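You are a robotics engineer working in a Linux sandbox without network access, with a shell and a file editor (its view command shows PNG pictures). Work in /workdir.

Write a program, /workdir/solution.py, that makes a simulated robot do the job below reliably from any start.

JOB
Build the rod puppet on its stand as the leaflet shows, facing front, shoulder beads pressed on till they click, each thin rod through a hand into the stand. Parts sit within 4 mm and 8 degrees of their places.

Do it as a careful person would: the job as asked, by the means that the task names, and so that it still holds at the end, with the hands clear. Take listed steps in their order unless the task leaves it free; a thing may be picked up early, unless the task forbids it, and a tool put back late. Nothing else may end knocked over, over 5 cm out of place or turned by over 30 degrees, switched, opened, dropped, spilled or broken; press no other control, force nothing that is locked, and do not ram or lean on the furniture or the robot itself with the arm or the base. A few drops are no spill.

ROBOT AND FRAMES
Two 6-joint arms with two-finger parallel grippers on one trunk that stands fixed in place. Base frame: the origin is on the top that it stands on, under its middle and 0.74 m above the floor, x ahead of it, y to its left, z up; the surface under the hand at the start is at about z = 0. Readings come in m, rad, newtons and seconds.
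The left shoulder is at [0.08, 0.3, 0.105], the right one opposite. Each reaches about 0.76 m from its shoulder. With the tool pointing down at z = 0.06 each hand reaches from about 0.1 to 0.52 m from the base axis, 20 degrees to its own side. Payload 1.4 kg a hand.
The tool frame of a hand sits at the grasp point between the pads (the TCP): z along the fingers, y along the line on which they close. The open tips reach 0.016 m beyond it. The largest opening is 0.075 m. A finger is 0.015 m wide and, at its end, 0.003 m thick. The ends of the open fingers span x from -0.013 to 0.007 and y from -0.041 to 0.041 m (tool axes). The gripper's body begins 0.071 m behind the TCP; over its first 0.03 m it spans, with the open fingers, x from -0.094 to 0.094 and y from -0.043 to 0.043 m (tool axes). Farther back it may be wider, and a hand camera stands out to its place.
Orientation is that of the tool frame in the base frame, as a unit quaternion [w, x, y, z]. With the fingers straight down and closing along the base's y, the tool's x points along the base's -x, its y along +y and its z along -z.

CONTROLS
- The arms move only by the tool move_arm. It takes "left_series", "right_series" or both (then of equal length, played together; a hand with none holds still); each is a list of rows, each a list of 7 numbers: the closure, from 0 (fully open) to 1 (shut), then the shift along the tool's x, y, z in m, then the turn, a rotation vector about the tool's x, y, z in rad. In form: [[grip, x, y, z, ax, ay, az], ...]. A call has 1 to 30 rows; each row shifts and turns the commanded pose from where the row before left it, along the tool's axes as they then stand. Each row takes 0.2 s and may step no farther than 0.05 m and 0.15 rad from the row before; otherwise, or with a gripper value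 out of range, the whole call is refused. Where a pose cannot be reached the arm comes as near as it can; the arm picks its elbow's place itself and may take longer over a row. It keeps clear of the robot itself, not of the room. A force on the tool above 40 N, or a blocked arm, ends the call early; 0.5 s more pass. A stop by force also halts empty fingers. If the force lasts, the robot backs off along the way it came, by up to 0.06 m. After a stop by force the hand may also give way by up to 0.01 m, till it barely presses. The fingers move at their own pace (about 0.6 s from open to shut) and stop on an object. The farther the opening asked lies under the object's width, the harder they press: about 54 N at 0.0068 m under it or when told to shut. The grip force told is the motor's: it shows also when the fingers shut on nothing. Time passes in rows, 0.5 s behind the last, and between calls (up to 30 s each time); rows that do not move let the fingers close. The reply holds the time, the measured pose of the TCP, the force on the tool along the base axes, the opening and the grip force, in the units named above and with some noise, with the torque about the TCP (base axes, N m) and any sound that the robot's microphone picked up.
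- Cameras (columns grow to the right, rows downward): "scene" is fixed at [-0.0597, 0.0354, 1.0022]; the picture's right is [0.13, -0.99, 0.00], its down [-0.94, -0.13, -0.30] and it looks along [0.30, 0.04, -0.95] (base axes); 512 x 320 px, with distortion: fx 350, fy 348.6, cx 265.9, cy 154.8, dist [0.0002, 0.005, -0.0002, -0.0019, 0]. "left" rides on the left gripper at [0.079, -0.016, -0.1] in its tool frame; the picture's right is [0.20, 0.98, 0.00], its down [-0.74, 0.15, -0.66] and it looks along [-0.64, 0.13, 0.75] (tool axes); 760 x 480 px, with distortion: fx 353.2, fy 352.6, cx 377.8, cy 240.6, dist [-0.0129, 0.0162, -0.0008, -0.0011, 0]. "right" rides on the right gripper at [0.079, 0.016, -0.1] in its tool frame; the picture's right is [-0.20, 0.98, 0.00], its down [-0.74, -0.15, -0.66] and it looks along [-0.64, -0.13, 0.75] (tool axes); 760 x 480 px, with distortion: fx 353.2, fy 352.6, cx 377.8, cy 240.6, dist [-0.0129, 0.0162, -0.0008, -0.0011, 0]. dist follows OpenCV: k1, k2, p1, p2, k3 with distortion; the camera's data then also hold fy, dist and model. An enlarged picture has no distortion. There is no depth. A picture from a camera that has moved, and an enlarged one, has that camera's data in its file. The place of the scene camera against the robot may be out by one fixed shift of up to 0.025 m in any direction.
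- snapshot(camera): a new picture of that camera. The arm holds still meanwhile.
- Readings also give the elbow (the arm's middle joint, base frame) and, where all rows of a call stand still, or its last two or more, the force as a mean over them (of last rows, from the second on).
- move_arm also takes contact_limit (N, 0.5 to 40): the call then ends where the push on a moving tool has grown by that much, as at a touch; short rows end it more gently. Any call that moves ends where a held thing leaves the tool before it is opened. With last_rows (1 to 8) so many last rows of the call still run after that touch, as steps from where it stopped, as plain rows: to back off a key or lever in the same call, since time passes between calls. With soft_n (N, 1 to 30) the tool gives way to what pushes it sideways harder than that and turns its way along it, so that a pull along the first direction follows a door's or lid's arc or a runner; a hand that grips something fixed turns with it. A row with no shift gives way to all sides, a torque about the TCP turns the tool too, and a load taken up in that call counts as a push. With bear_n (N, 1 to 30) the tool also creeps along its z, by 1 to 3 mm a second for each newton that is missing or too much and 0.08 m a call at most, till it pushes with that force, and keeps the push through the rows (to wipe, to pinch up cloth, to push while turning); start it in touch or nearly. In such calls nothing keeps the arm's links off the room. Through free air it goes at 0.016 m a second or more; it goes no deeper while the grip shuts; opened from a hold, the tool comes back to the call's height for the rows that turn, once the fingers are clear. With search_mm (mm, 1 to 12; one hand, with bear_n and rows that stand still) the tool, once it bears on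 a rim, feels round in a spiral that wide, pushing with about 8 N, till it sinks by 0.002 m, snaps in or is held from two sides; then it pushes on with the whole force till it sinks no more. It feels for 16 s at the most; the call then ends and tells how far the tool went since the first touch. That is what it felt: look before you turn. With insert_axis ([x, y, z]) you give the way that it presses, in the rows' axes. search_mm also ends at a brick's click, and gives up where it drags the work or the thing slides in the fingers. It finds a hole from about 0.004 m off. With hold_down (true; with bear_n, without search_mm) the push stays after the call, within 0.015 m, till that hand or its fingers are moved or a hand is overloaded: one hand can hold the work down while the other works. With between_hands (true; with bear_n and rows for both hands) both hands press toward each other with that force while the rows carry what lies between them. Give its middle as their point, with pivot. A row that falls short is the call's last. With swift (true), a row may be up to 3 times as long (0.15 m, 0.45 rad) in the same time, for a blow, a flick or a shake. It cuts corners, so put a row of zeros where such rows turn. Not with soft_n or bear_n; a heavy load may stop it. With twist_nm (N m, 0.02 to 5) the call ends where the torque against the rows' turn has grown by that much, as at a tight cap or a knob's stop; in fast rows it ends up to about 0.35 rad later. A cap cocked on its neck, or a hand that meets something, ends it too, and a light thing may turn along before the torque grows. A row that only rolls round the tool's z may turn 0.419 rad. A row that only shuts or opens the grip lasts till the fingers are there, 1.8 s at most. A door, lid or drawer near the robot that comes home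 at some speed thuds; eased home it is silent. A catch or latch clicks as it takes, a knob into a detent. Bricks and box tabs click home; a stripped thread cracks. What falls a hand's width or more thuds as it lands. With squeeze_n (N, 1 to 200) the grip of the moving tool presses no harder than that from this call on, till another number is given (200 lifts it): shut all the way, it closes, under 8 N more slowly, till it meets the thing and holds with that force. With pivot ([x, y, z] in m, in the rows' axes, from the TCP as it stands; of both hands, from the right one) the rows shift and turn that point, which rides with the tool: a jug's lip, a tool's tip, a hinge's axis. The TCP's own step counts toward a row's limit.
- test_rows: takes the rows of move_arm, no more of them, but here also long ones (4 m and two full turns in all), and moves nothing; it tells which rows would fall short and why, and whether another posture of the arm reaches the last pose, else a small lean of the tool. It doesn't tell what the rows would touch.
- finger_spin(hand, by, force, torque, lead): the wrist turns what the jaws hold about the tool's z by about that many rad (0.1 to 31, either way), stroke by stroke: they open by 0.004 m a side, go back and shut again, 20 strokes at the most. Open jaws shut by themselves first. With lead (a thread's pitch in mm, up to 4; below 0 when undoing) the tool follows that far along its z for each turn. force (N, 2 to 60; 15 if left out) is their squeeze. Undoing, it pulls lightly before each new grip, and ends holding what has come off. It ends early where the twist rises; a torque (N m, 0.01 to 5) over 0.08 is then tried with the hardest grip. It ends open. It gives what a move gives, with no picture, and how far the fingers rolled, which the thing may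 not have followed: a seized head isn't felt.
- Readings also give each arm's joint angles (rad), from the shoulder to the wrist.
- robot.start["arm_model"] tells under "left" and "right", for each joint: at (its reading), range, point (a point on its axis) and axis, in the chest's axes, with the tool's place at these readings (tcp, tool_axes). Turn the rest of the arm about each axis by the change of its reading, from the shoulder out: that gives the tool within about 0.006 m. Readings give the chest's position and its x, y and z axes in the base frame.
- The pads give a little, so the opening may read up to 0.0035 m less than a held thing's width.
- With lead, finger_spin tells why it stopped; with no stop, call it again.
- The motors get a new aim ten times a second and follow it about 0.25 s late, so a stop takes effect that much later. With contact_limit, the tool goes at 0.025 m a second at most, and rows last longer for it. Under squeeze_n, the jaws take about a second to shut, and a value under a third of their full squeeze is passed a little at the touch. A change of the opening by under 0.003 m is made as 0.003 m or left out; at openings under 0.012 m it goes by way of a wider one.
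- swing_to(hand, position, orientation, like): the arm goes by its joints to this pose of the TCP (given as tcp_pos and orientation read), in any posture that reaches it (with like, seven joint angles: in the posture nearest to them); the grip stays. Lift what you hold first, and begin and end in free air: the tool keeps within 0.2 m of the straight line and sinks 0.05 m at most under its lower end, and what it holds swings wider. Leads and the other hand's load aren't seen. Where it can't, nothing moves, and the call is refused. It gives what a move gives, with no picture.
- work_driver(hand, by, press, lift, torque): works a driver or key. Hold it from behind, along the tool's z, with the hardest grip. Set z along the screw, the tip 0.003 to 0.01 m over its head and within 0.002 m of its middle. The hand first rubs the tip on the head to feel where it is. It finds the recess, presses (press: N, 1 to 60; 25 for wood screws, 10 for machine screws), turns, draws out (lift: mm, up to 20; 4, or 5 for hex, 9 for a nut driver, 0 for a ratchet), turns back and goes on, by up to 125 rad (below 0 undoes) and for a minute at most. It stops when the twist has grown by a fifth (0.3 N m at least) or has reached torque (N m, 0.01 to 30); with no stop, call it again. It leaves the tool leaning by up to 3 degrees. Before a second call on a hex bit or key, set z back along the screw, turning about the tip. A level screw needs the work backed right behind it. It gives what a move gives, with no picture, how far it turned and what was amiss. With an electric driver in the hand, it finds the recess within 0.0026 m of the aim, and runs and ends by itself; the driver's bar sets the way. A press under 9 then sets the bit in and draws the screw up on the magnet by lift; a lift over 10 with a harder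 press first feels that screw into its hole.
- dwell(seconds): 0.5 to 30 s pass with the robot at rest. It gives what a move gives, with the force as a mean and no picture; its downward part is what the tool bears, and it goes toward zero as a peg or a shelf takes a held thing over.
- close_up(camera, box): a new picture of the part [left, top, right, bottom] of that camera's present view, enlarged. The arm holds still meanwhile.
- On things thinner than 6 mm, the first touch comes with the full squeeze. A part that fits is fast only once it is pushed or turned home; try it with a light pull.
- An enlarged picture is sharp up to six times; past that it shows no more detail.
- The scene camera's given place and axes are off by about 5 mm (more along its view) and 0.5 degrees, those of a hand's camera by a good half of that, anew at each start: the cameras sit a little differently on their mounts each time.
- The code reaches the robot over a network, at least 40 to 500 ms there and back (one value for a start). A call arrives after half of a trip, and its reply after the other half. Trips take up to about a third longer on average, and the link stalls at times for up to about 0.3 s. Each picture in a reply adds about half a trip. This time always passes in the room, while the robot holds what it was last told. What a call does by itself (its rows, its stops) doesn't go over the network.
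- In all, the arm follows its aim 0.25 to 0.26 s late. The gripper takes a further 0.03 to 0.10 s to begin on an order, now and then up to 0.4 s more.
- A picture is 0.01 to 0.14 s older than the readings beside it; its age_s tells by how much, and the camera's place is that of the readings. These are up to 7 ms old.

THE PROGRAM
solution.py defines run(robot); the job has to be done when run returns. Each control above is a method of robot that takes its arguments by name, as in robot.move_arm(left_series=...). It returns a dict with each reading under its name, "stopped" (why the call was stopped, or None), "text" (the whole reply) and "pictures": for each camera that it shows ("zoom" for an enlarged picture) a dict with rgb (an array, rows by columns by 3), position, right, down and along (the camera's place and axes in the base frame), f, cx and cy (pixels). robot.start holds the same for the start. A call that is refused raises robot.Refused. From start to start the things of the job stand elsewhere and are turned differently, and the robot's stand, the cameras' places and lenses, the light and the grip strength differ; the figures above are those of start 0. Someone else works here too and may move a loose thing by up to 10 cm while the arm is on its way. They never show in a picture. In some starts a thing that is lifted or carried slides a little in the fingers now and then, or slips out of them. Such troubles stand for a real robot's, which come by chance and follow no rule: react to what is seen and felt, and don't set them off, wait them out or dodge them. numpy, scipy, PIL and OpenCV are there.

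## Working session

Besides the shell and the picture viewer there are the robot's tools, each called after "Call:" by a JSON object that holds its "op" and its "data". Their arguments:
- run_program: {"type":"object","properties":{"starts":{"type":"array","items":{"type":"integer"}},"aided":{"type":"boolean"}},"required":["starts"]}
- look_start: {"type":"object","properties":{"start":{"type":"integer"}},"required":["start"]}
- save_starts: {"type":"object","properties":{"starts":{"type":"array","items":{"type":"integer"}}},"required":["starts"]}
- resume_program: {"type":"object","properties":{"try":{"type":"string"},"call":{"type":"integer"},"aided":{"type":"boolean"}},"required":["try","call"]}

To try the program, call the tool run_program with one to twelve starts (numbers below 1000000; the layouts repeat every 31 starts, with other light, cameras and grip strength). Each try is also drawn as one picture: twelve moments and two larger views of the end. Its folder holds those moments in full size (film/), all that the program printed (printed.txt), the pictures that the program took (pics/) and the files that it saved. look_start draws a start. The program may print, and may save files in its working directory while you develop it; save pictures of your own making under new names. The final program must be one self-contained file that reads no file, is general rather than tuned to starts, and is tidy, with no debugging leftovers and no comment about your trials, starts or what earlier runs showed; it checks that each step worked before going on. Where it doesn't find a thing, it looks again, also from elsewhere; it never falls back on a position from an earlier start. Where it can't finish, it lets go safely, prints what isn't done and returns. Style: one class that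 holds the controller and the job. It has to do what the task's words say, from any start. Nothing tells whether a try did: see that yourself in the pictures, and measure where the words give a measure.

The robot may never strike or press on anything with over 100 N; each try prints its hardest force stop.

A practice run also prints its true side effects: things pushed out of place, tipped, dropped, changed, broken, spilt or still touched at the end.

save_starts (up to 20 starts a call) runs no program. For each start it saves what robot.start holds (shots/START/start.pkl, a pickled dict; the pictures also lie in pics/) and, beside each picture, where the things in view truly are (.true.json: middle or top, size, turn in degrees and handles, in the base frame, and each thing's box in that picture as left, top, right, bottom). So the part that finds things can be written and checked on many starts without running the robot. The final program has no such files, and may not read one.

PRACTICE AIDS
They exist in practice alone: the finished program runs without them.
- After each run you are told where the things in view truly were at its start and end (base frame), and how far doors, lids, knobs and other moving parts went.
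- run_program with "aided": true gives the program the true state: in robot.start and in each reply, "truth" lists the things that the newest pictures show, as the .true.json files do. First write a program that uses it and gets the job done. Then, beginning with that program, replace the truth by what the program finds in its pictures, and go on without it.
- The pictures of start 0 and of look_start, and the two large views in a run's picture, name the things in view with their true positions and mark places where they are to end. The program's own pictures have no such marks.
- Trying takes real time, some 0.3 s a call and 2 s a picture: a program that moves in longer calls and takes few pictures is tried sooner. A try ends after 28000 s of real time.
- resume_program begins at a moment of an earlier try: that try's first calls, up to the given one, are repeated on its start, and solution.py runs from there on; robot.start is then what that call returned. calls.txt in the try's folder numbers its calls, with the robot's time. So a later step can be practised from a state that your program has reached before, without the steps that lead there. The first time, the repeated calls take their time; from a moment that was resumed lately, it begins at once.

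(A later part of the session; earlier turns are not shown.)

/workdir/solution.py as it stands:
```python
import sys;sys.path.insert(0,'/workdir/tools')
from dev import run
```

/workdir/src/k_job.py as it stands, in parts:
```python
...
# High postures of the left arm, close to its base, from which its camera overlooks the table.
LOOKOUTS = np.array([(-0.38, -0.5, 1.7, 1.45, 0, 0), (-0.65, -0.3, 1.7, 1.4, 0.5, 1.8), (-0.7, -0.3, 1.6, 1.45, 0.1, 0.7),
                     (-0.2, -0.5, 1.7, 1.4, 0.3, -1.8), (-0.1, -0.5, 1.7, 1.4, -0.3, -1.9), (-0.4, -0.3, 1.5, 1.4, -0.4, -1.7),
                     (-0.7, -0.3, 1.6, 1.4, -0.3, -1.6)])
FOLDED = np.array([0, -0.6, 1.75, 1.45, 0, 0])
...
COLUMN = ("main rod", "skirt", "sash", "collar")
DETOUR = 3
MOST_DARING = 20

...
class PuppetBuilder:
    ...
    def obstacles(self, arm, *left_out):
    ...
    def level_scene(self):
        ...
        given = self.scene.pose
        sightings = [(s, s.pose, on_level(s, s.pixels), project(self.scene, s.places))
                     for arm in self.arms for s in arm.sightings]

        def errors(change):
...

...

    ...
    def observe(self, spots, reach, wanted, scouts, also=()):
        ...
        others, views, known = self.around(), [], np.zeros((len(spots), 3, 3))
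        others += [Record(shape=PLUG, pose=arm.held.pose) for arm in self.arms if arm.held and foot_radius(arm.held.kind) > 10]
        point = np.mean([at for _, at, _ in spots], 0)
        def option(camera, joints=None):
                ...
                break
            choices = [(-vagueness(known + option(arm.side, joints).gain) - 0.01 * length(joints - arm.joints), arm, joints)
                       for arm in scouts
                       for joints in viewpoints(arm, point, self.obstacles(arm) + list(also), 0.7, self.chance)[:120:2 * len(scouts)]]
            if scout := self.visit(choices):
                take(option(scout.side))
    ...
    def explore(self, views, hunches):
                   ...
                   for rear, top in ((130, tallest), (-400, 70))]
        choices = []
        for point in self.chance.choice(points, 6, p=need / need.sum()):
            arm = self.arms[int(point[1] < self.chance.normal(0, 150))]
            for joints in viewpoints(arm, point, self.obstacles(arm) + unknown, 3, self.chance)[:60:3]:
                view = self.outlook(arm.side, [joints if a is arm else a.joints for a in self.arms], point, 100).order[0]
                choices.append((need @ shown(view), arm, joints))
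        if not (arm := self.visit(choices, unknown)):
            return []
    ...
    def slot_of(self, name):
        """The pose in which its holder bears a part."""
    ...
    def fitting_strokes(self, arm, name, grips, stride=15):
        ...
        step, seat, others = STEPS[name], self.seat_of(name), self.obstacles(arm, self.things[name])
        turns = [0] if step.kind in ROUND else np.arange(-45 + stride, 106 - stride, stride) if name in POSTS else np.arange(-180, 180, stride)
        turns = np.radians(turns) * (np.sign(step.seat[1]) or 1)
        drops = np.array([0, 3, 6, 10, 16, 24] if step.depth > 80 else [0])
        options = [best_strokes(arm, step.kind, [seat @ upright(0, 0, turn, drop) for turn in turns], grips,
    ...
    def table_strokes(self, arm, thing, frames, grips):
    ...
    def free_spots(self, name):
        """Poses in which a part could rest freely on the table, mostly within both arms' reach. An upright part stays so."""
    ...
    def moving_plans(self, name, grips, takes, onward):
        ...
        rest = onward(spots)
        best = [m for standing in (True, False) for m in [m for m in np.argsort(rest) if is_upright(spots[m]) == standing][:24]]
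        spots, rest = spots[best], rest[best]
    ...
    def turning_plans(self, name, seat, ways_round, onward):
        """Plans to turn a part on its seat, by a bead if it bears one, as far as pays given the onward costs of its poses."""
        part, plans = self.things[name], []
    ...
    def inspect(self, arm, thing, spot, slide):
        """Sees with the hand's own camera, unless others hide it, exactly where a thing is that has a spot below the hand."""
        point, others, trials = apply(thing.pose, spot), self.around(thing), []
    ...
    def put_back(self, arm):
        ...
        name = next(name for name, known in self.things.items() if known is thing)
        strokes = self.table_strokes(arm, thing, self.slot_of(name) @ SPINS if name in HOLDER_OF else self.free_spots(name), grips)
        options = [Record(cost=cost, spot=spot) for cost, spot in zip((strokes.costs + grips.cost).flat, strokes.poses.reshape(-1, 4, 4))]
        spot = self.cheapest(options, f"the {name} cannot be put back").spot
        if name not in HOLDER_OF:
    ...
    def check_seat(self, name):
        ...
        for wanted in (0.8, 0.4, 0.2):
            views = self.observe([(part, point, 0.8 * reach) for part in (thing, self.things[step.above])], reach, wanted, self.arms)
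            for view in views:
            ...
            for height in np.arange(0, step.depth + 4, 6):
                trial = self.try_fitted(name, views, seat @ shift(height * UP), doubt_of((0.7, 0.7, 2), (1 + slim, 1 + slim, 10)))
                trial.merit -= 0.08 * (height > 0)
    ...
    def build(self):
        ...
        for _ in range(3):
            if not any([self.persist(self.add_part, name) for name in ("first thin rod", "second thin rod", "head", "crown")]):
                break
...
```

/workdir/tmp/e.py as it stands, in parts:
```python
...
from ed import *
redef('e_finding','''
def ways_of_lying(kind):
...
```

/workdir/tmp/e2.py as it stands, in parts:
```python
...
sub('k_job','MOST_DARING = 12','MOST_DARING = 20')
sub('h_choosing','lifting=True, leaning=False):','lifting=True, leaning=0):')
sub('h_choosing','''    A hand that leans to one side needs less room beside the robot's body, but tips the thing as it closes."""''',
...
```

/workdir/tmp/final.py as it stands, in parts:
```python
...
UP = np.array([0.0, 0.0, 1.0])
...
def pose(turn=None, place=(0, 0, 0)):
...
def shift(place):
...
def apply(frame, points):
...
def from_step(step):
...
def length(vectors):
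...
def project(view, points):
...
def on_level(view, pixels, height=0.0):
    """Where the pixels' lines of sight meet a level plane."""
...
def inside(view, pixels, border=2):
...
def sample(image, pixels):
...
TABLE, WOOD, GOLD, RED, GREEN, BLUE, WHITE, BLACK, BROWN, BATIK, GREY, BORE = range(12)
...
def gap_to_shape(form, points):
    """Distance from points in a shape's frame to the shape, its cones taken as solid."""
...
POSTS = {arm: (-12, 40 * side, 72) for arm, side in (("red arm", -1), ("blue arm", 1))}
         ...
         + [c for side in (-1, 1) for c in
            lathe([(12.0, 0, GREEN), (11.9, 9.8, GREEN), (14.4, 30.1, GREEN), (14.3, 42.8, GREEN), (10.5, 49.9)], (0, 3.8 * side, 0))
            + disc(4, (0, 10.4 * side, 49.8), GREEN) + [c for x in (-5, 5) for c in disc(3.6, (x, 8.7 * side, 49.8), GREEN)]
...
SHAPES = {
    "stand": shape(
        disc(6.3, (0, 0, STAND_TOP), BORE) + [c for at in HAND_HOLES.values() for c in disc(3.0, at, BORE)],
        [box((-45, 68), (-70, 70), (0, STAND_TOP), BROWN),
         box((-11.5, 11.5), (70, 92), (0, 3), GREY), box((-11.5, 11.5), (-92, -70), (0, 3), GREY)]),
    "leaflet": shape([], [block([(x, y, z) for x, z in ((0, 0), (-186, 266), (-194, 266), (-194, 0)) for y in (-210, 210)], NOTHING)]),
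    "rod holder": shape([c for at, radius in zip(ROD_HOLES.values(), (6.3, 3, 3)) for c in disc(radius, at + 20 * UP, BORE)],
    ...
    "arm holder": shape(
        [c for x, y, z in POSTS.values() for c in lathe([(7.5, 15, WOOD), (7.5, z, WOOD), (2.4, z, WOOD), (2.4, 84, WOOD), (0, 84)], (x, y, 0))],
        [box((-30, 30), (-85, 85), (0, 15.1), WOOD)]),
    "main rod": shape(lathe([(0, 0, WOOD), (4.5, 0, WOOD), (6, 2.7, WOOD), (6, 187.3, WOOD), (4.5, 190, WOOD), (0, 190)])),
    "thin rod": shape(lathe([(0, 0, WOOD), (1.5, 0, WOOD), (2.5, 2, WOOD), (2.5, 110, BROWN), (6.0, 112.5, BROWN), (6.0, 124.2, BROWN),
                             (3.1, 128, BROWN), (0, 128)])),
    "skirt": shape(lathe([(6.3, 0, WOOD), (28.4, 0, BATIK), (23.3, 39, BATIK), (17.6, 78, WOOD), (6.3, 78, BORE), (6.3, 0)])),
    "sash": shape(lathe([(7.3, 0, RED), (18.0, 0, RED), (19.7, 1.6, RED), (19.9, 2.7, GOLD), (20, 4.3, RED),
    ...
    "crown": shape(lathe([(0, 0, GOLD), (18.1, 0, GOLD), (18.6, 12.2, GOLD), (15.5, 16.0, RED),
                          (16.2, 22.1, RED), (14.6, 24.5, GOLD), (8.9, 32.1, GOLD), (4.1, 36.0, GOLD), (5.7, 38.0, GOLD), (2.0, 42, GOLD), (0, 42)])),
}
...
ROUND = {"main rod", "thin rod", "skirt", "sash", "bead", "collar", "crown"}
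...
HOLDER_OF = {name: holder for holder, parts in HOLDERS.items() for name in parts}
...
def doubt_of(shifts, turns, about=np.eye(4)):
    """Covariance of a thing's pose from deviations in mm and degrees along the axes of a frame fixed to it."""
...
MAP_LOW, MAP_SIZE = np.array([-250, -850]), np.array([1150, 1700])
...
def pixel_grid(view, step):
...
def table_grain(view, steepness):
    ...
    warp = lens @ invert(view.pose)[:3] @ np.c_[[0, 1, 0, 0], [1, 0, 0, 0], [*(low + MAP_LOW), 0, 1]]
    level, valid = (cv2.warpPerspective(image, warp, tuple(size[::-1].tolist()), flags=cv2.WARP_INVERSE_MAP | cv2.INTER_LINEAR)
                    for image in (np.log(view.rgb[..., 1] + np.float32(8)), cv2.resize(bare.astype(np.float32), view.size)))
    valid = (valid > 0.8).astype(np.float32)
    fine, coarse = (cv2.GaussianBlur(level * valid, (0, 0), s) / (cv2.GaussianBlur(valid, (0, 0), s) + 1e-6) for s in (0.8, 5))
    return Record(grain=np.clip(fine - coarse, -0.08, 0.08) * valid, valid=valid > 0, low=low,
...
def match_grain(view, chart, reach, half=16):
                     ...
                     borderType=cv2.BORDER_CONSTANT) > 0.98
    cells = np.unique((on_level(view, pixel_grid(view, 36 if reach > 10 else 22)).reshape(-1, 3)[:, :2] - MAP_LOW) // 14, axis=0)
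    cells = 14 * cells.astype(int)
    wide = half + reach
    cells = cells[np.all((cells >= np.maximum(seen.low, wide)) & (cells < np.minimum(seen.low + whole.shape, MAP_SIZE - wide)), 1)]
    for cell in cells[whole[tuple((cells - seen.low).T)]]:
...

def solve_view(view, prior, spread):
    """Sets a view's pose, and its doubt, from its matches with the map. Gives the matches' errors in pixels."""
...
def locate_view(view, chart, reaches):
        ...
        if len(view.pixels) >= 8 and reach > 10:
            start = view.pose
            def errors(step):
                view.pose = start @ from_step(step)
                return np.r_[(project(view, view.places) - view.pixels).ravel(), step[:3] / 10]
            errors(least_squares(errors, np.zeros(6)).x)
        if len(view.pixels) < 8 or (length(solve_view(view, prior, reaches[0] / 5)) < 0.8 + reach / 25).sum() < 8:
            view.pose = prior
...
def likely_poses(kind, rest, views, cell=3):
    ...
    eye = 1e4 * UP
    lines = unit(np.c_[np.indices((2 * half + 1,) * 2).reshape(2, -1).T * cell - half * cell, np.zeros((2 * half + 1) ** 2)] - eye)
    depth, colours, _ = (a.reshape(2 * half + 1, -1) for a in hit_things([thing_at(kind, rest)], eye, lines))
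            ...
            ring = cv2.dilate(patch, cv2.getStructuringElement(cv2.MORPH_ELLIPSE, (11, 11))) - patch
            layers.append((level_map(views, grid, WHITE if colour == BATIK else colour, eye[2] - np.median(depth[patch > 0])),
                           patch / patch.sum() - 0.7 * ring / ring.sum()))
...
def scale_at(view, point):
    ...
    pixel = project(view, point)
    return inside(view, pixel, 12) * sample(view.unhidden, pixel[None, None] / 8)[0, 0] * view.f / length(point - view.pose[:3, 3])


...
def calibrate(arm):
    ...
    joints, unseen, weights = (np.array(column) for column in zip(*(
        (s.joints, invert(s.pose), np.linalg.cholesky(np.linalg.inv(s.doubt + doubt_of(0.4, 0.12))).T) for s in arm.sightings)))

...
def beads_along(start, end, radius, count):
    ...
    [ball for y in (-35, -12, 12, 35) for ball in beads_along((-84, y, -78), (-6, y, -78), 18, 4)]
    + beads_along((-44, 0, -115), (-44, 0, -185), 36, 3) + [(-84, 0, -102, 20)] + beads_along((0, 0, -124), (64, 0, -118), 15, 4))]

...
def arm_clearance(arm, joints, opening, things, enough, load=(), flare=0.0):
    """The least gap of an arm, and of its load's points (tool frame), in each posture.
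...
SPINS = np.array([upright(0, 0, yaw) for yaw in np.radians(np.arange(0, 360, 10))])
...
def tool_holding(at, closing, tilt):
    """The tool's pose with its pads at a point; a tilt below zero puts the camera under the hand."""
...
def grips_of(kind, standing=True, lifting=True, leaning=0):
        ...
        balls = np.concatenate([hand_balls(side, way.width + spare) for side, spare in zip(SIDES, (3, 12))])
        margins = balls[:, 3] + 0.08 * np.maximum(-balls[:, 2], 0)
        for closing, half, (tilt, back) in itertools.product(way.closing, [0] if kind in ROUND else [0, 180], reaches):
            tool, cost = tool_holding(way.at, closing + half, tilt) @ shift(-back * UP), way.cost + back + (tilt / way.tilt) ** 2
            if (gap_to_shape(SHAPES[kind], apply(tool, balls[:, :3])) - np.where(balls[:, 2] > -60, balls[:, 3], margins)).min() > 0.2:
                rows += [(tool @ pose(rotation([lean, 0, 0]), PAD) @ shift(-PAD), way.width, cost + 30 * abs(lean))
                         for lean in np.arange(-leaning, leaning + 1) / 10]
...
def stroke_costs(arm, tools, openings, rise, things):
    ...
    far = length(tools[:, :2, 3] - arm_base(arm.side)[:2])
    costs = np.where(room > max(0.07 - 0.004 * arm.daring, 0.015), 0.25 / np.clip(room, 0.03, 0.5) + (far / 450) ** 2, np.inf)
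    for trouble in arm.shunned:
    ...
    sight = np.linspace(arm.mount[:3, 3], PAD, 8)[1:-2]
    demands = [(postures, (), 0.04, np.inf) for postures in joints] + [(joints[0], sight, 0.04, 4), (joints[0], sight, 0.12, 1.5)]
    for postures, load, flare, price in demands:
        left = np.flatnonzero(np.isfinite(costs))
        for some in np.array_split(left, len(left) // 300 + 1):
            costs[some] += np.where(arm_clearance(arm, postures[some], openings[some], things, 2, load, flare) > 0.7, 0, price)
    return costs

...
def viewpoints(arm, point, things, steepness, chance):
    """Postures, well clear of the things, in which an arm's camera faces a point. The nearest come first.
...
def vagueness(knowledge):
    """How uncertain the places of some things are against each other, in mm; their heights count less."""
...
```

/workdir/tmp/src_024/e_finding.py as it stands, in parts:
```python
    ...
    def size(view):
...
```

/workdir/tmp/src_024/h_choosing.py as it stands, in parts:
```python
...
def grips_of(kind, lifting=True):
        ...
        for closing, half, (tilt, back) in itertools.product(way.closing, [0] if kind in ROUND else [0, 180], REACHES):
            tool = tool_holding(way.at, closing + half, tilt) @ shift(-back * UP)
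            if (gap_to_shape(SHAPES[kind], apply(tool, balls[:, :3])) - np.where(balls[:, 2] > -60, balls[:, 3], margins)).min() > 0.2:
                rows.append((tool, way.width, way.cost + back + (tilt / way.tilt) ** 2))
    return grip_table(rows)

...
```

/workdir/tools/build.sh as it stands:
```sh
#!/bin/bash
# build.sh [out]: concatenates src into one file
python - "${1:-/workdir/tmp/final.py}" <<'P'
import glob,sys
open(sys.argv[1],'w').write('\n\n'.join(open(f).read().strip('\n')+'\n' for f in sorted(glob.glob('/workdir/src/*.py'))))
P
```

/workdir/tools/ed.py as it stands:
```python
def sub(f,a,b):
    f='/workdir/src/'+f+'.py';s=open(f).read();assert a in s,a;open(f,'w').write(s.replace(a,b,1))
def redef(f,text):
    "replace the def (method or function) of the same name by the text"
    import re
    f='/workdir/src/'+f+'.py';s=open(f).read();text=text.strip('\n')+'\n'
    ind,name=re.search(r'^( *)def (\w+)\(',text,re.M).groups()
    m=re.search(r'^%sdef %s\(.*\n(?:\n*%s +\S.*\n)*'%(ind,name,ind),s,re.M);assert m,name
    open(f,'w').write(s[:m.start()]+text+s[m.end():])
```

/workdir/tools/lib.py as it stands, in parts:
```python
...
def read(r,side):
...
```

```bash
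cd /workdir && tools/build.sh tmp/before.py && cd tools && cat > e3.py <<'P'
from ed import *
def brk(f,a,b,n):
    "break between a and b (joined by one space), indent n"
    sub(f,a+' '+b,a+'\n'+' '*n+b)
brk('b_parts','(10.5, 49.9)],','(0, 3.8 * side, 0))',18)
brk('b_parts','(-194, 266), (-194, 0))','for y in (-210, 210)]',33)
brk('b_parts','[c for x, y, z in POSTS.values()','for c in lathe',9)
sub('b_parts','(6.0, 112.5, BROWN), (6.0, 124.2, BROWN),\n                             (3.1,','(6.0, 112.5, BROWN),\n                             (6.0, 124.2, BROWN), (3.1,')
brk('b_parts','(17.6, 78, WOOD),','(6.3, 78, BORE)',26)
brk('b_parts','(4.1, 36.0, GOLD),','(5.7, 38.0, GOLD)',26)
brk('d_table','tuple(size[::-1].tolist()),','flags=cv2.WARP',40)
brk('d_table','(0, 0), s) + 1e-6)','for s in (0.8, 5))',20)
brk('d_table','np.maximum(seen.low, wide))','& (cells <',25)
brk('e_finding','* cell - half * cell,','np.zeros((2 * half',23)
brk('e_finding','WHITE if colour == BATIK else colour,','eye[2] - np.median',37)
brk('f_arm','doubt_of(0.4, 0.12))).T)','for s in arm.sightings',8)
brk('g_planning','+ [(-84, 0, -102, 20)]','+ beads_along((0, 0, -124)',4)
brk('h_choosing','0.004 * arm.daring, 0.015),','0.25 / np.clip',21)
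sub('k_job','''(-0.65, -0.3, 1.7, 1.4, 0.5, 1.8), (-0.7, -0.3, 1.6, 1.45, 0.1, 0.7),
                     (-0.2, -0.5, 1.7, 1.4, 0.3, -1.8), (-0.1, -0.5, 1.7, 1.4, -0.3, -1.9), (-0.4''','''(-0.65, -0.3, 1.7, 1.4, 0.5, 1.8),
                     (-0.7, -0.3, 1.6, 1.45, 0.1, 0.7), (-0.2, -0.5, 1.7, 1.4, 0.3, -1.8),
                     (-0.1, -0.5, 1.7, 1.4, -0.3, -1.9), (-0.4''')
brk('k_job','pose=arm.held.pose)','for arm in self.arms if arm.held and foot',19)
brk('k_job','for standing in (True, False)','for m in [m for',16)
brk('k_job','(thing, self.things[step.above])],','reach, wanted, self.arms)',33)
brk('k_job','seat @ shift(height * UP),','doubt_of((0.7, 0.7, 2)',40)
P
python e3.py && cd .. && tools/build.sh tmp/after.py && python -c "
import ast
a,b=(ast.dump(ast.parse(open(f'/workdir/tmp/{n}.py').read())) for n in ('before','after'));print('same tree',a==b)" && cd tools && cat > e4.py <<'P'
from ed import *
sub('d_table','''    cells = np.unique((on_level(view, pixel_grid(view, 36 if reach > 10 else 22)).reshape(-1, 3)[:, :2] - MAP_LOW) // 14, axis=0)
    cells = 14 * cells.astype(int)
''','''    samples = on_level(view, pixel_grid(view, 36 if reach > 10 else 22)).reshape(-1, 3)[:, :2]
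    cells = 14 * np.unique((samples - MAP_LOW) // 14, axis=0).astype(int)
''')
sub('d_table','''            start = view.pose
            def errors(step):
                view.pose = start @ from_step(step)
                return np.r_[(project(view, view.places) - view.pixels).ravel(), step[:3] / 10]
            errors(least_squares(errors, np.zeros(6)).x)
''','''            solve_view_roughly(view)
''')
sub('d_table','''def solve_view(view, prior''','''def solve_view_roughly(view):
    """Sets a view's pose from its matches with the map, however far off it was."""
    start = view.pose

    def errors(step):
        view.pose = start @ from_step(step)
        return np.r_[(project(view, view.places) - view.pixels).ravel(), step[:3] / 10]

    errors(least_squares(errors, np.zeros(6)).x)


def solve_view(view, prior''')
sub('e_finding','''    return inside(view, pixel, 12) * sample(view.unhidden, pixel[None, None] / 8)[0, 0] * view.f / length(point - view.pose[:3, 3])
''','''    shown = inside(view, pixel, 12) * sample(view.unhidden, pixel[None, None] / 8)[0, 0]
    return shown * view.f / length(point - view.pose[:3, 3])
''')
sub('h_choosing','''            tool, cost = tool_holding(way.at, closing + half, tilt) @ shift(-back * UP), way.cost + back + (tilt / way.tilt) ** 2
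            if (gap_to_shape(SHAPES[kind], apply(tool, balls[:, :3])) - np.where(balls[:, 2] > -60, balls[:, 3], margins)).min() > 0.2:
''','''            tool = tool_holding(way.at, closing + half, tilt) @ shift(-back * UP)
            cost = way.cost + back + (tilt / way.tilt) ** 2
            if (gap_to_shape(SHAPES[kind], apply(tool, balls[:, :3])) - margins).min() > 0.2:
''')
sub('h_choosing','''        margins = balls[:, 3] + 0.08 * np.maximum(-balls[:, 2], 0)
''','''        margins = balls[:, 3] + np.where(balls[:, 2] > -60, 0, -0.08 * balls[:, 2])
''')
sub('h_choosing','''    demands = [(postures, (), 0.04, np.inf) for postures in joints] + [(joints[0], sight, 0.04, 4), (joints[0], sight, 0.12, 1.5)]
''','''    demands = [(postures, (), 0.04, np.inf) for postures in joints]
    demands += [(joints[0], sight, 0.04, 4), (joints[0], sight, 0.12, 1.5)]
''')
sub('h_choosing','''            costs[some] += np.where(arm_clearance(arm, postures[some], openings[some], things, 2, load, flare) > 0.7, 0, price)
''','''            gaps = arm_clearance(arm, postures[some], openings[some], things, 2, load, flare)
            costs[some] += np.where(gaps > 0.7, 0, price)
''')
sub('k_job','''            choices = [(-vagueness(known + option(arm.side, joints).gain) - 0.01 * length(joints - arm.joints), arm, joints)
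                       for arm in scouts
                       for joints in viewpoints(arm, point, self.obstacles(arm) + list(also), 0.7, self.chance)[:120:2 * len(scouts)]]
''','''            choices = []
            for arm in scouts:
                postures = viewpoints(arm, point, self.obstacles(arm) + list(also), 0.7, self.chance)
                for joints in postures[:120:2 * len(scouts)]:
                    merit = -vagueness(known + option(arm.side, joints).gain) - 0.01 * length(joints - arm.joints)
                    choices.append((merit, arm, joints))
''')
sub('k_job','''        turns = [0] if step.kind in ROUND else np.arange(-45 + stride, 106 - stride, stride) if name in POSTS else np.arange(-180, 180, stride)
        turns = np.radians(turns) * (np.sign(step.seat[1]) or 1)
''','''        span = (0, 1) if step.kind in ROUND else (-45 + stride, 106 - stride) if name in POSTS else (-180, 180)
        turns = np.radians(np.arange(*span, stride)) * (np.sign(step.seat[1]) or 1)
''')
sub('k_job','''"""Plans to turn a part on its seat, by a bead if it bears one, as far as pays given the onward costs of its poses."""''','''"""Plans to turn a part on its seat, by a bead if it bears one, as far as pays given its poses' onward costs."""''')
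sub('k_job','''"""Sees with the hand's own camera, unless others hide it, exactly where a thing is that has a spot below the hand."""''','''"""Sees with the hand's own camera exactly where a thing is that has a spot below the hand, unless it is hidden."""''')
sub('k_job','''        strokes = self.table_strokes(arm, thing, self.slot_of(name) @ SPINS if name in HOLDER_OF else self.free_spots(name), grips)
        options = [Record(cost=cost, spot=spot) for cost, spot in zip((strokes.costs + grips.cost).flat, strokes.poses.reshape(-1, 4, 4))]
''','''        spots = self.slot_of(name) @ SPINS if name in HOLDER_OF else self.free_spots(name)
        strokes = self.table_strokes(arm, thing, spots, grips)
        options = [Record(cost=cost, spot=spot)
                   for cost, spot in zip((strokes.costs + grips.cost).flat, strokes.poses.reshape(-1, 4, 4))]
''')
sub('k_job','''for name in ("first thin rod", "second thin rod", "head", "crown")]):''','''for name in EASILY_DISTURBED]):''')
sub('k_job','''DETOUR = 3
''','''EASILY_DISTURBED = ("first thin rod", "second thin rod", "head", "crown")
DETOUR = 3
''')
P
python e4.py && python undef.py; cd ..; awk 'length>125{print FILENAME":"FNR":"$0}' src/*.py; cd tools; export OPENBLAS_NUM_THREADS=1; (timeout 400 python mock.py 0-3 > ../tmp/mk1.txt 2>&1 &) ; timeout 400 python mock.py 3-6; sleep 20; cat ../tmp/mk1.txt
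```

```text
same tree True
self attrs unknown set() lines 2506 longest 125
3 5 58s ok 
4 16 58s ok 
5 5 61s ok 
0 8 49s ok 
1 21 60s ok 
2 3 55s ok 
```

```bash
cd /workdir && cp -r src tmp/src_032 && tools/build.sh /workdir/solution.py && wc solution.py && python tools/undef.py 2>&1 | tail -5; python -c "import ast;ast.parse(open('solution.py').read())" && head -80 solution.py
```

```text
  2506  16385 134159 solution.py
self attrs unknown set() lines 2506 longest 125
"""Builds the rod puppet. Lengths are in mm and angles in rad; a pose is a 4 x 4 matrix."""
import contextlib
import functools
import itertools
from types import SimpleNamespace as Record

import cv2
import numpy as np
from scipy import ndimage
from scipy.optimize import least_squares
from scipy.spatial import ConvexHull
from scipy.spatial.transform import Rotation

UP = np.array([0.0, 0.0, 1.0])


# ---------------------------------------------------------------- poses and cameras

def pose(turn=None, place=(0, 0, 0)):
    result = np.eye(4)
    if turn is not None:
        result[:3, :3] = turn
    result[:3, 3] = place
    return result


def rotation(vector):
    return Rotation.from_rotvec(vector).as_matrix()


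def shift(place):
    return pose(None, place)


def upright(x, y, yaw, z=0.0):
    return pose(rotation(UP * yaw), (x, y, z))


def yaw_of(frame):
    return np.arctan2(frame[1, 0], frame[0, 0])


def is_upright(frame):
    return frame[2, 2] > 0.95


def invert(frame):
    return np.linalg.inv(frame)


def apply(frame, points):
    return np.asarray(points, float) @ frame[:3, :3].T + frame[:3, 3]


def apply_each(frames, points):
    return points @ frames[:, :3, :3].transpose(0, 2, 1) + frames[:, None, :3, 3]


def to_step(frame):
    """A pose as its shift and its rotation vector."""
    return np.r_[frame[:3, 3], Rotation.from_matrix(frame[:3, :3]).as_rotvec()]


def from_step(step):
    return pose(rotation(step[3:]), step[:3])


def length(vectors):
    return np.linalg.norm(vectors, axis=-1)


def unit(vectors):
    vectors = np.asarray(vectors, float)
    return vectors / np.maximum(length(vectors), 1e-12)[..., None]


def swing(start, end):
    """The least rotation that takes one direction to another."""
    axis = np.cross(unit(start), unit(end))
    return rotation(unit(axis) * np.arctan2(length(axis), unit(start) @ unit(end)))
```

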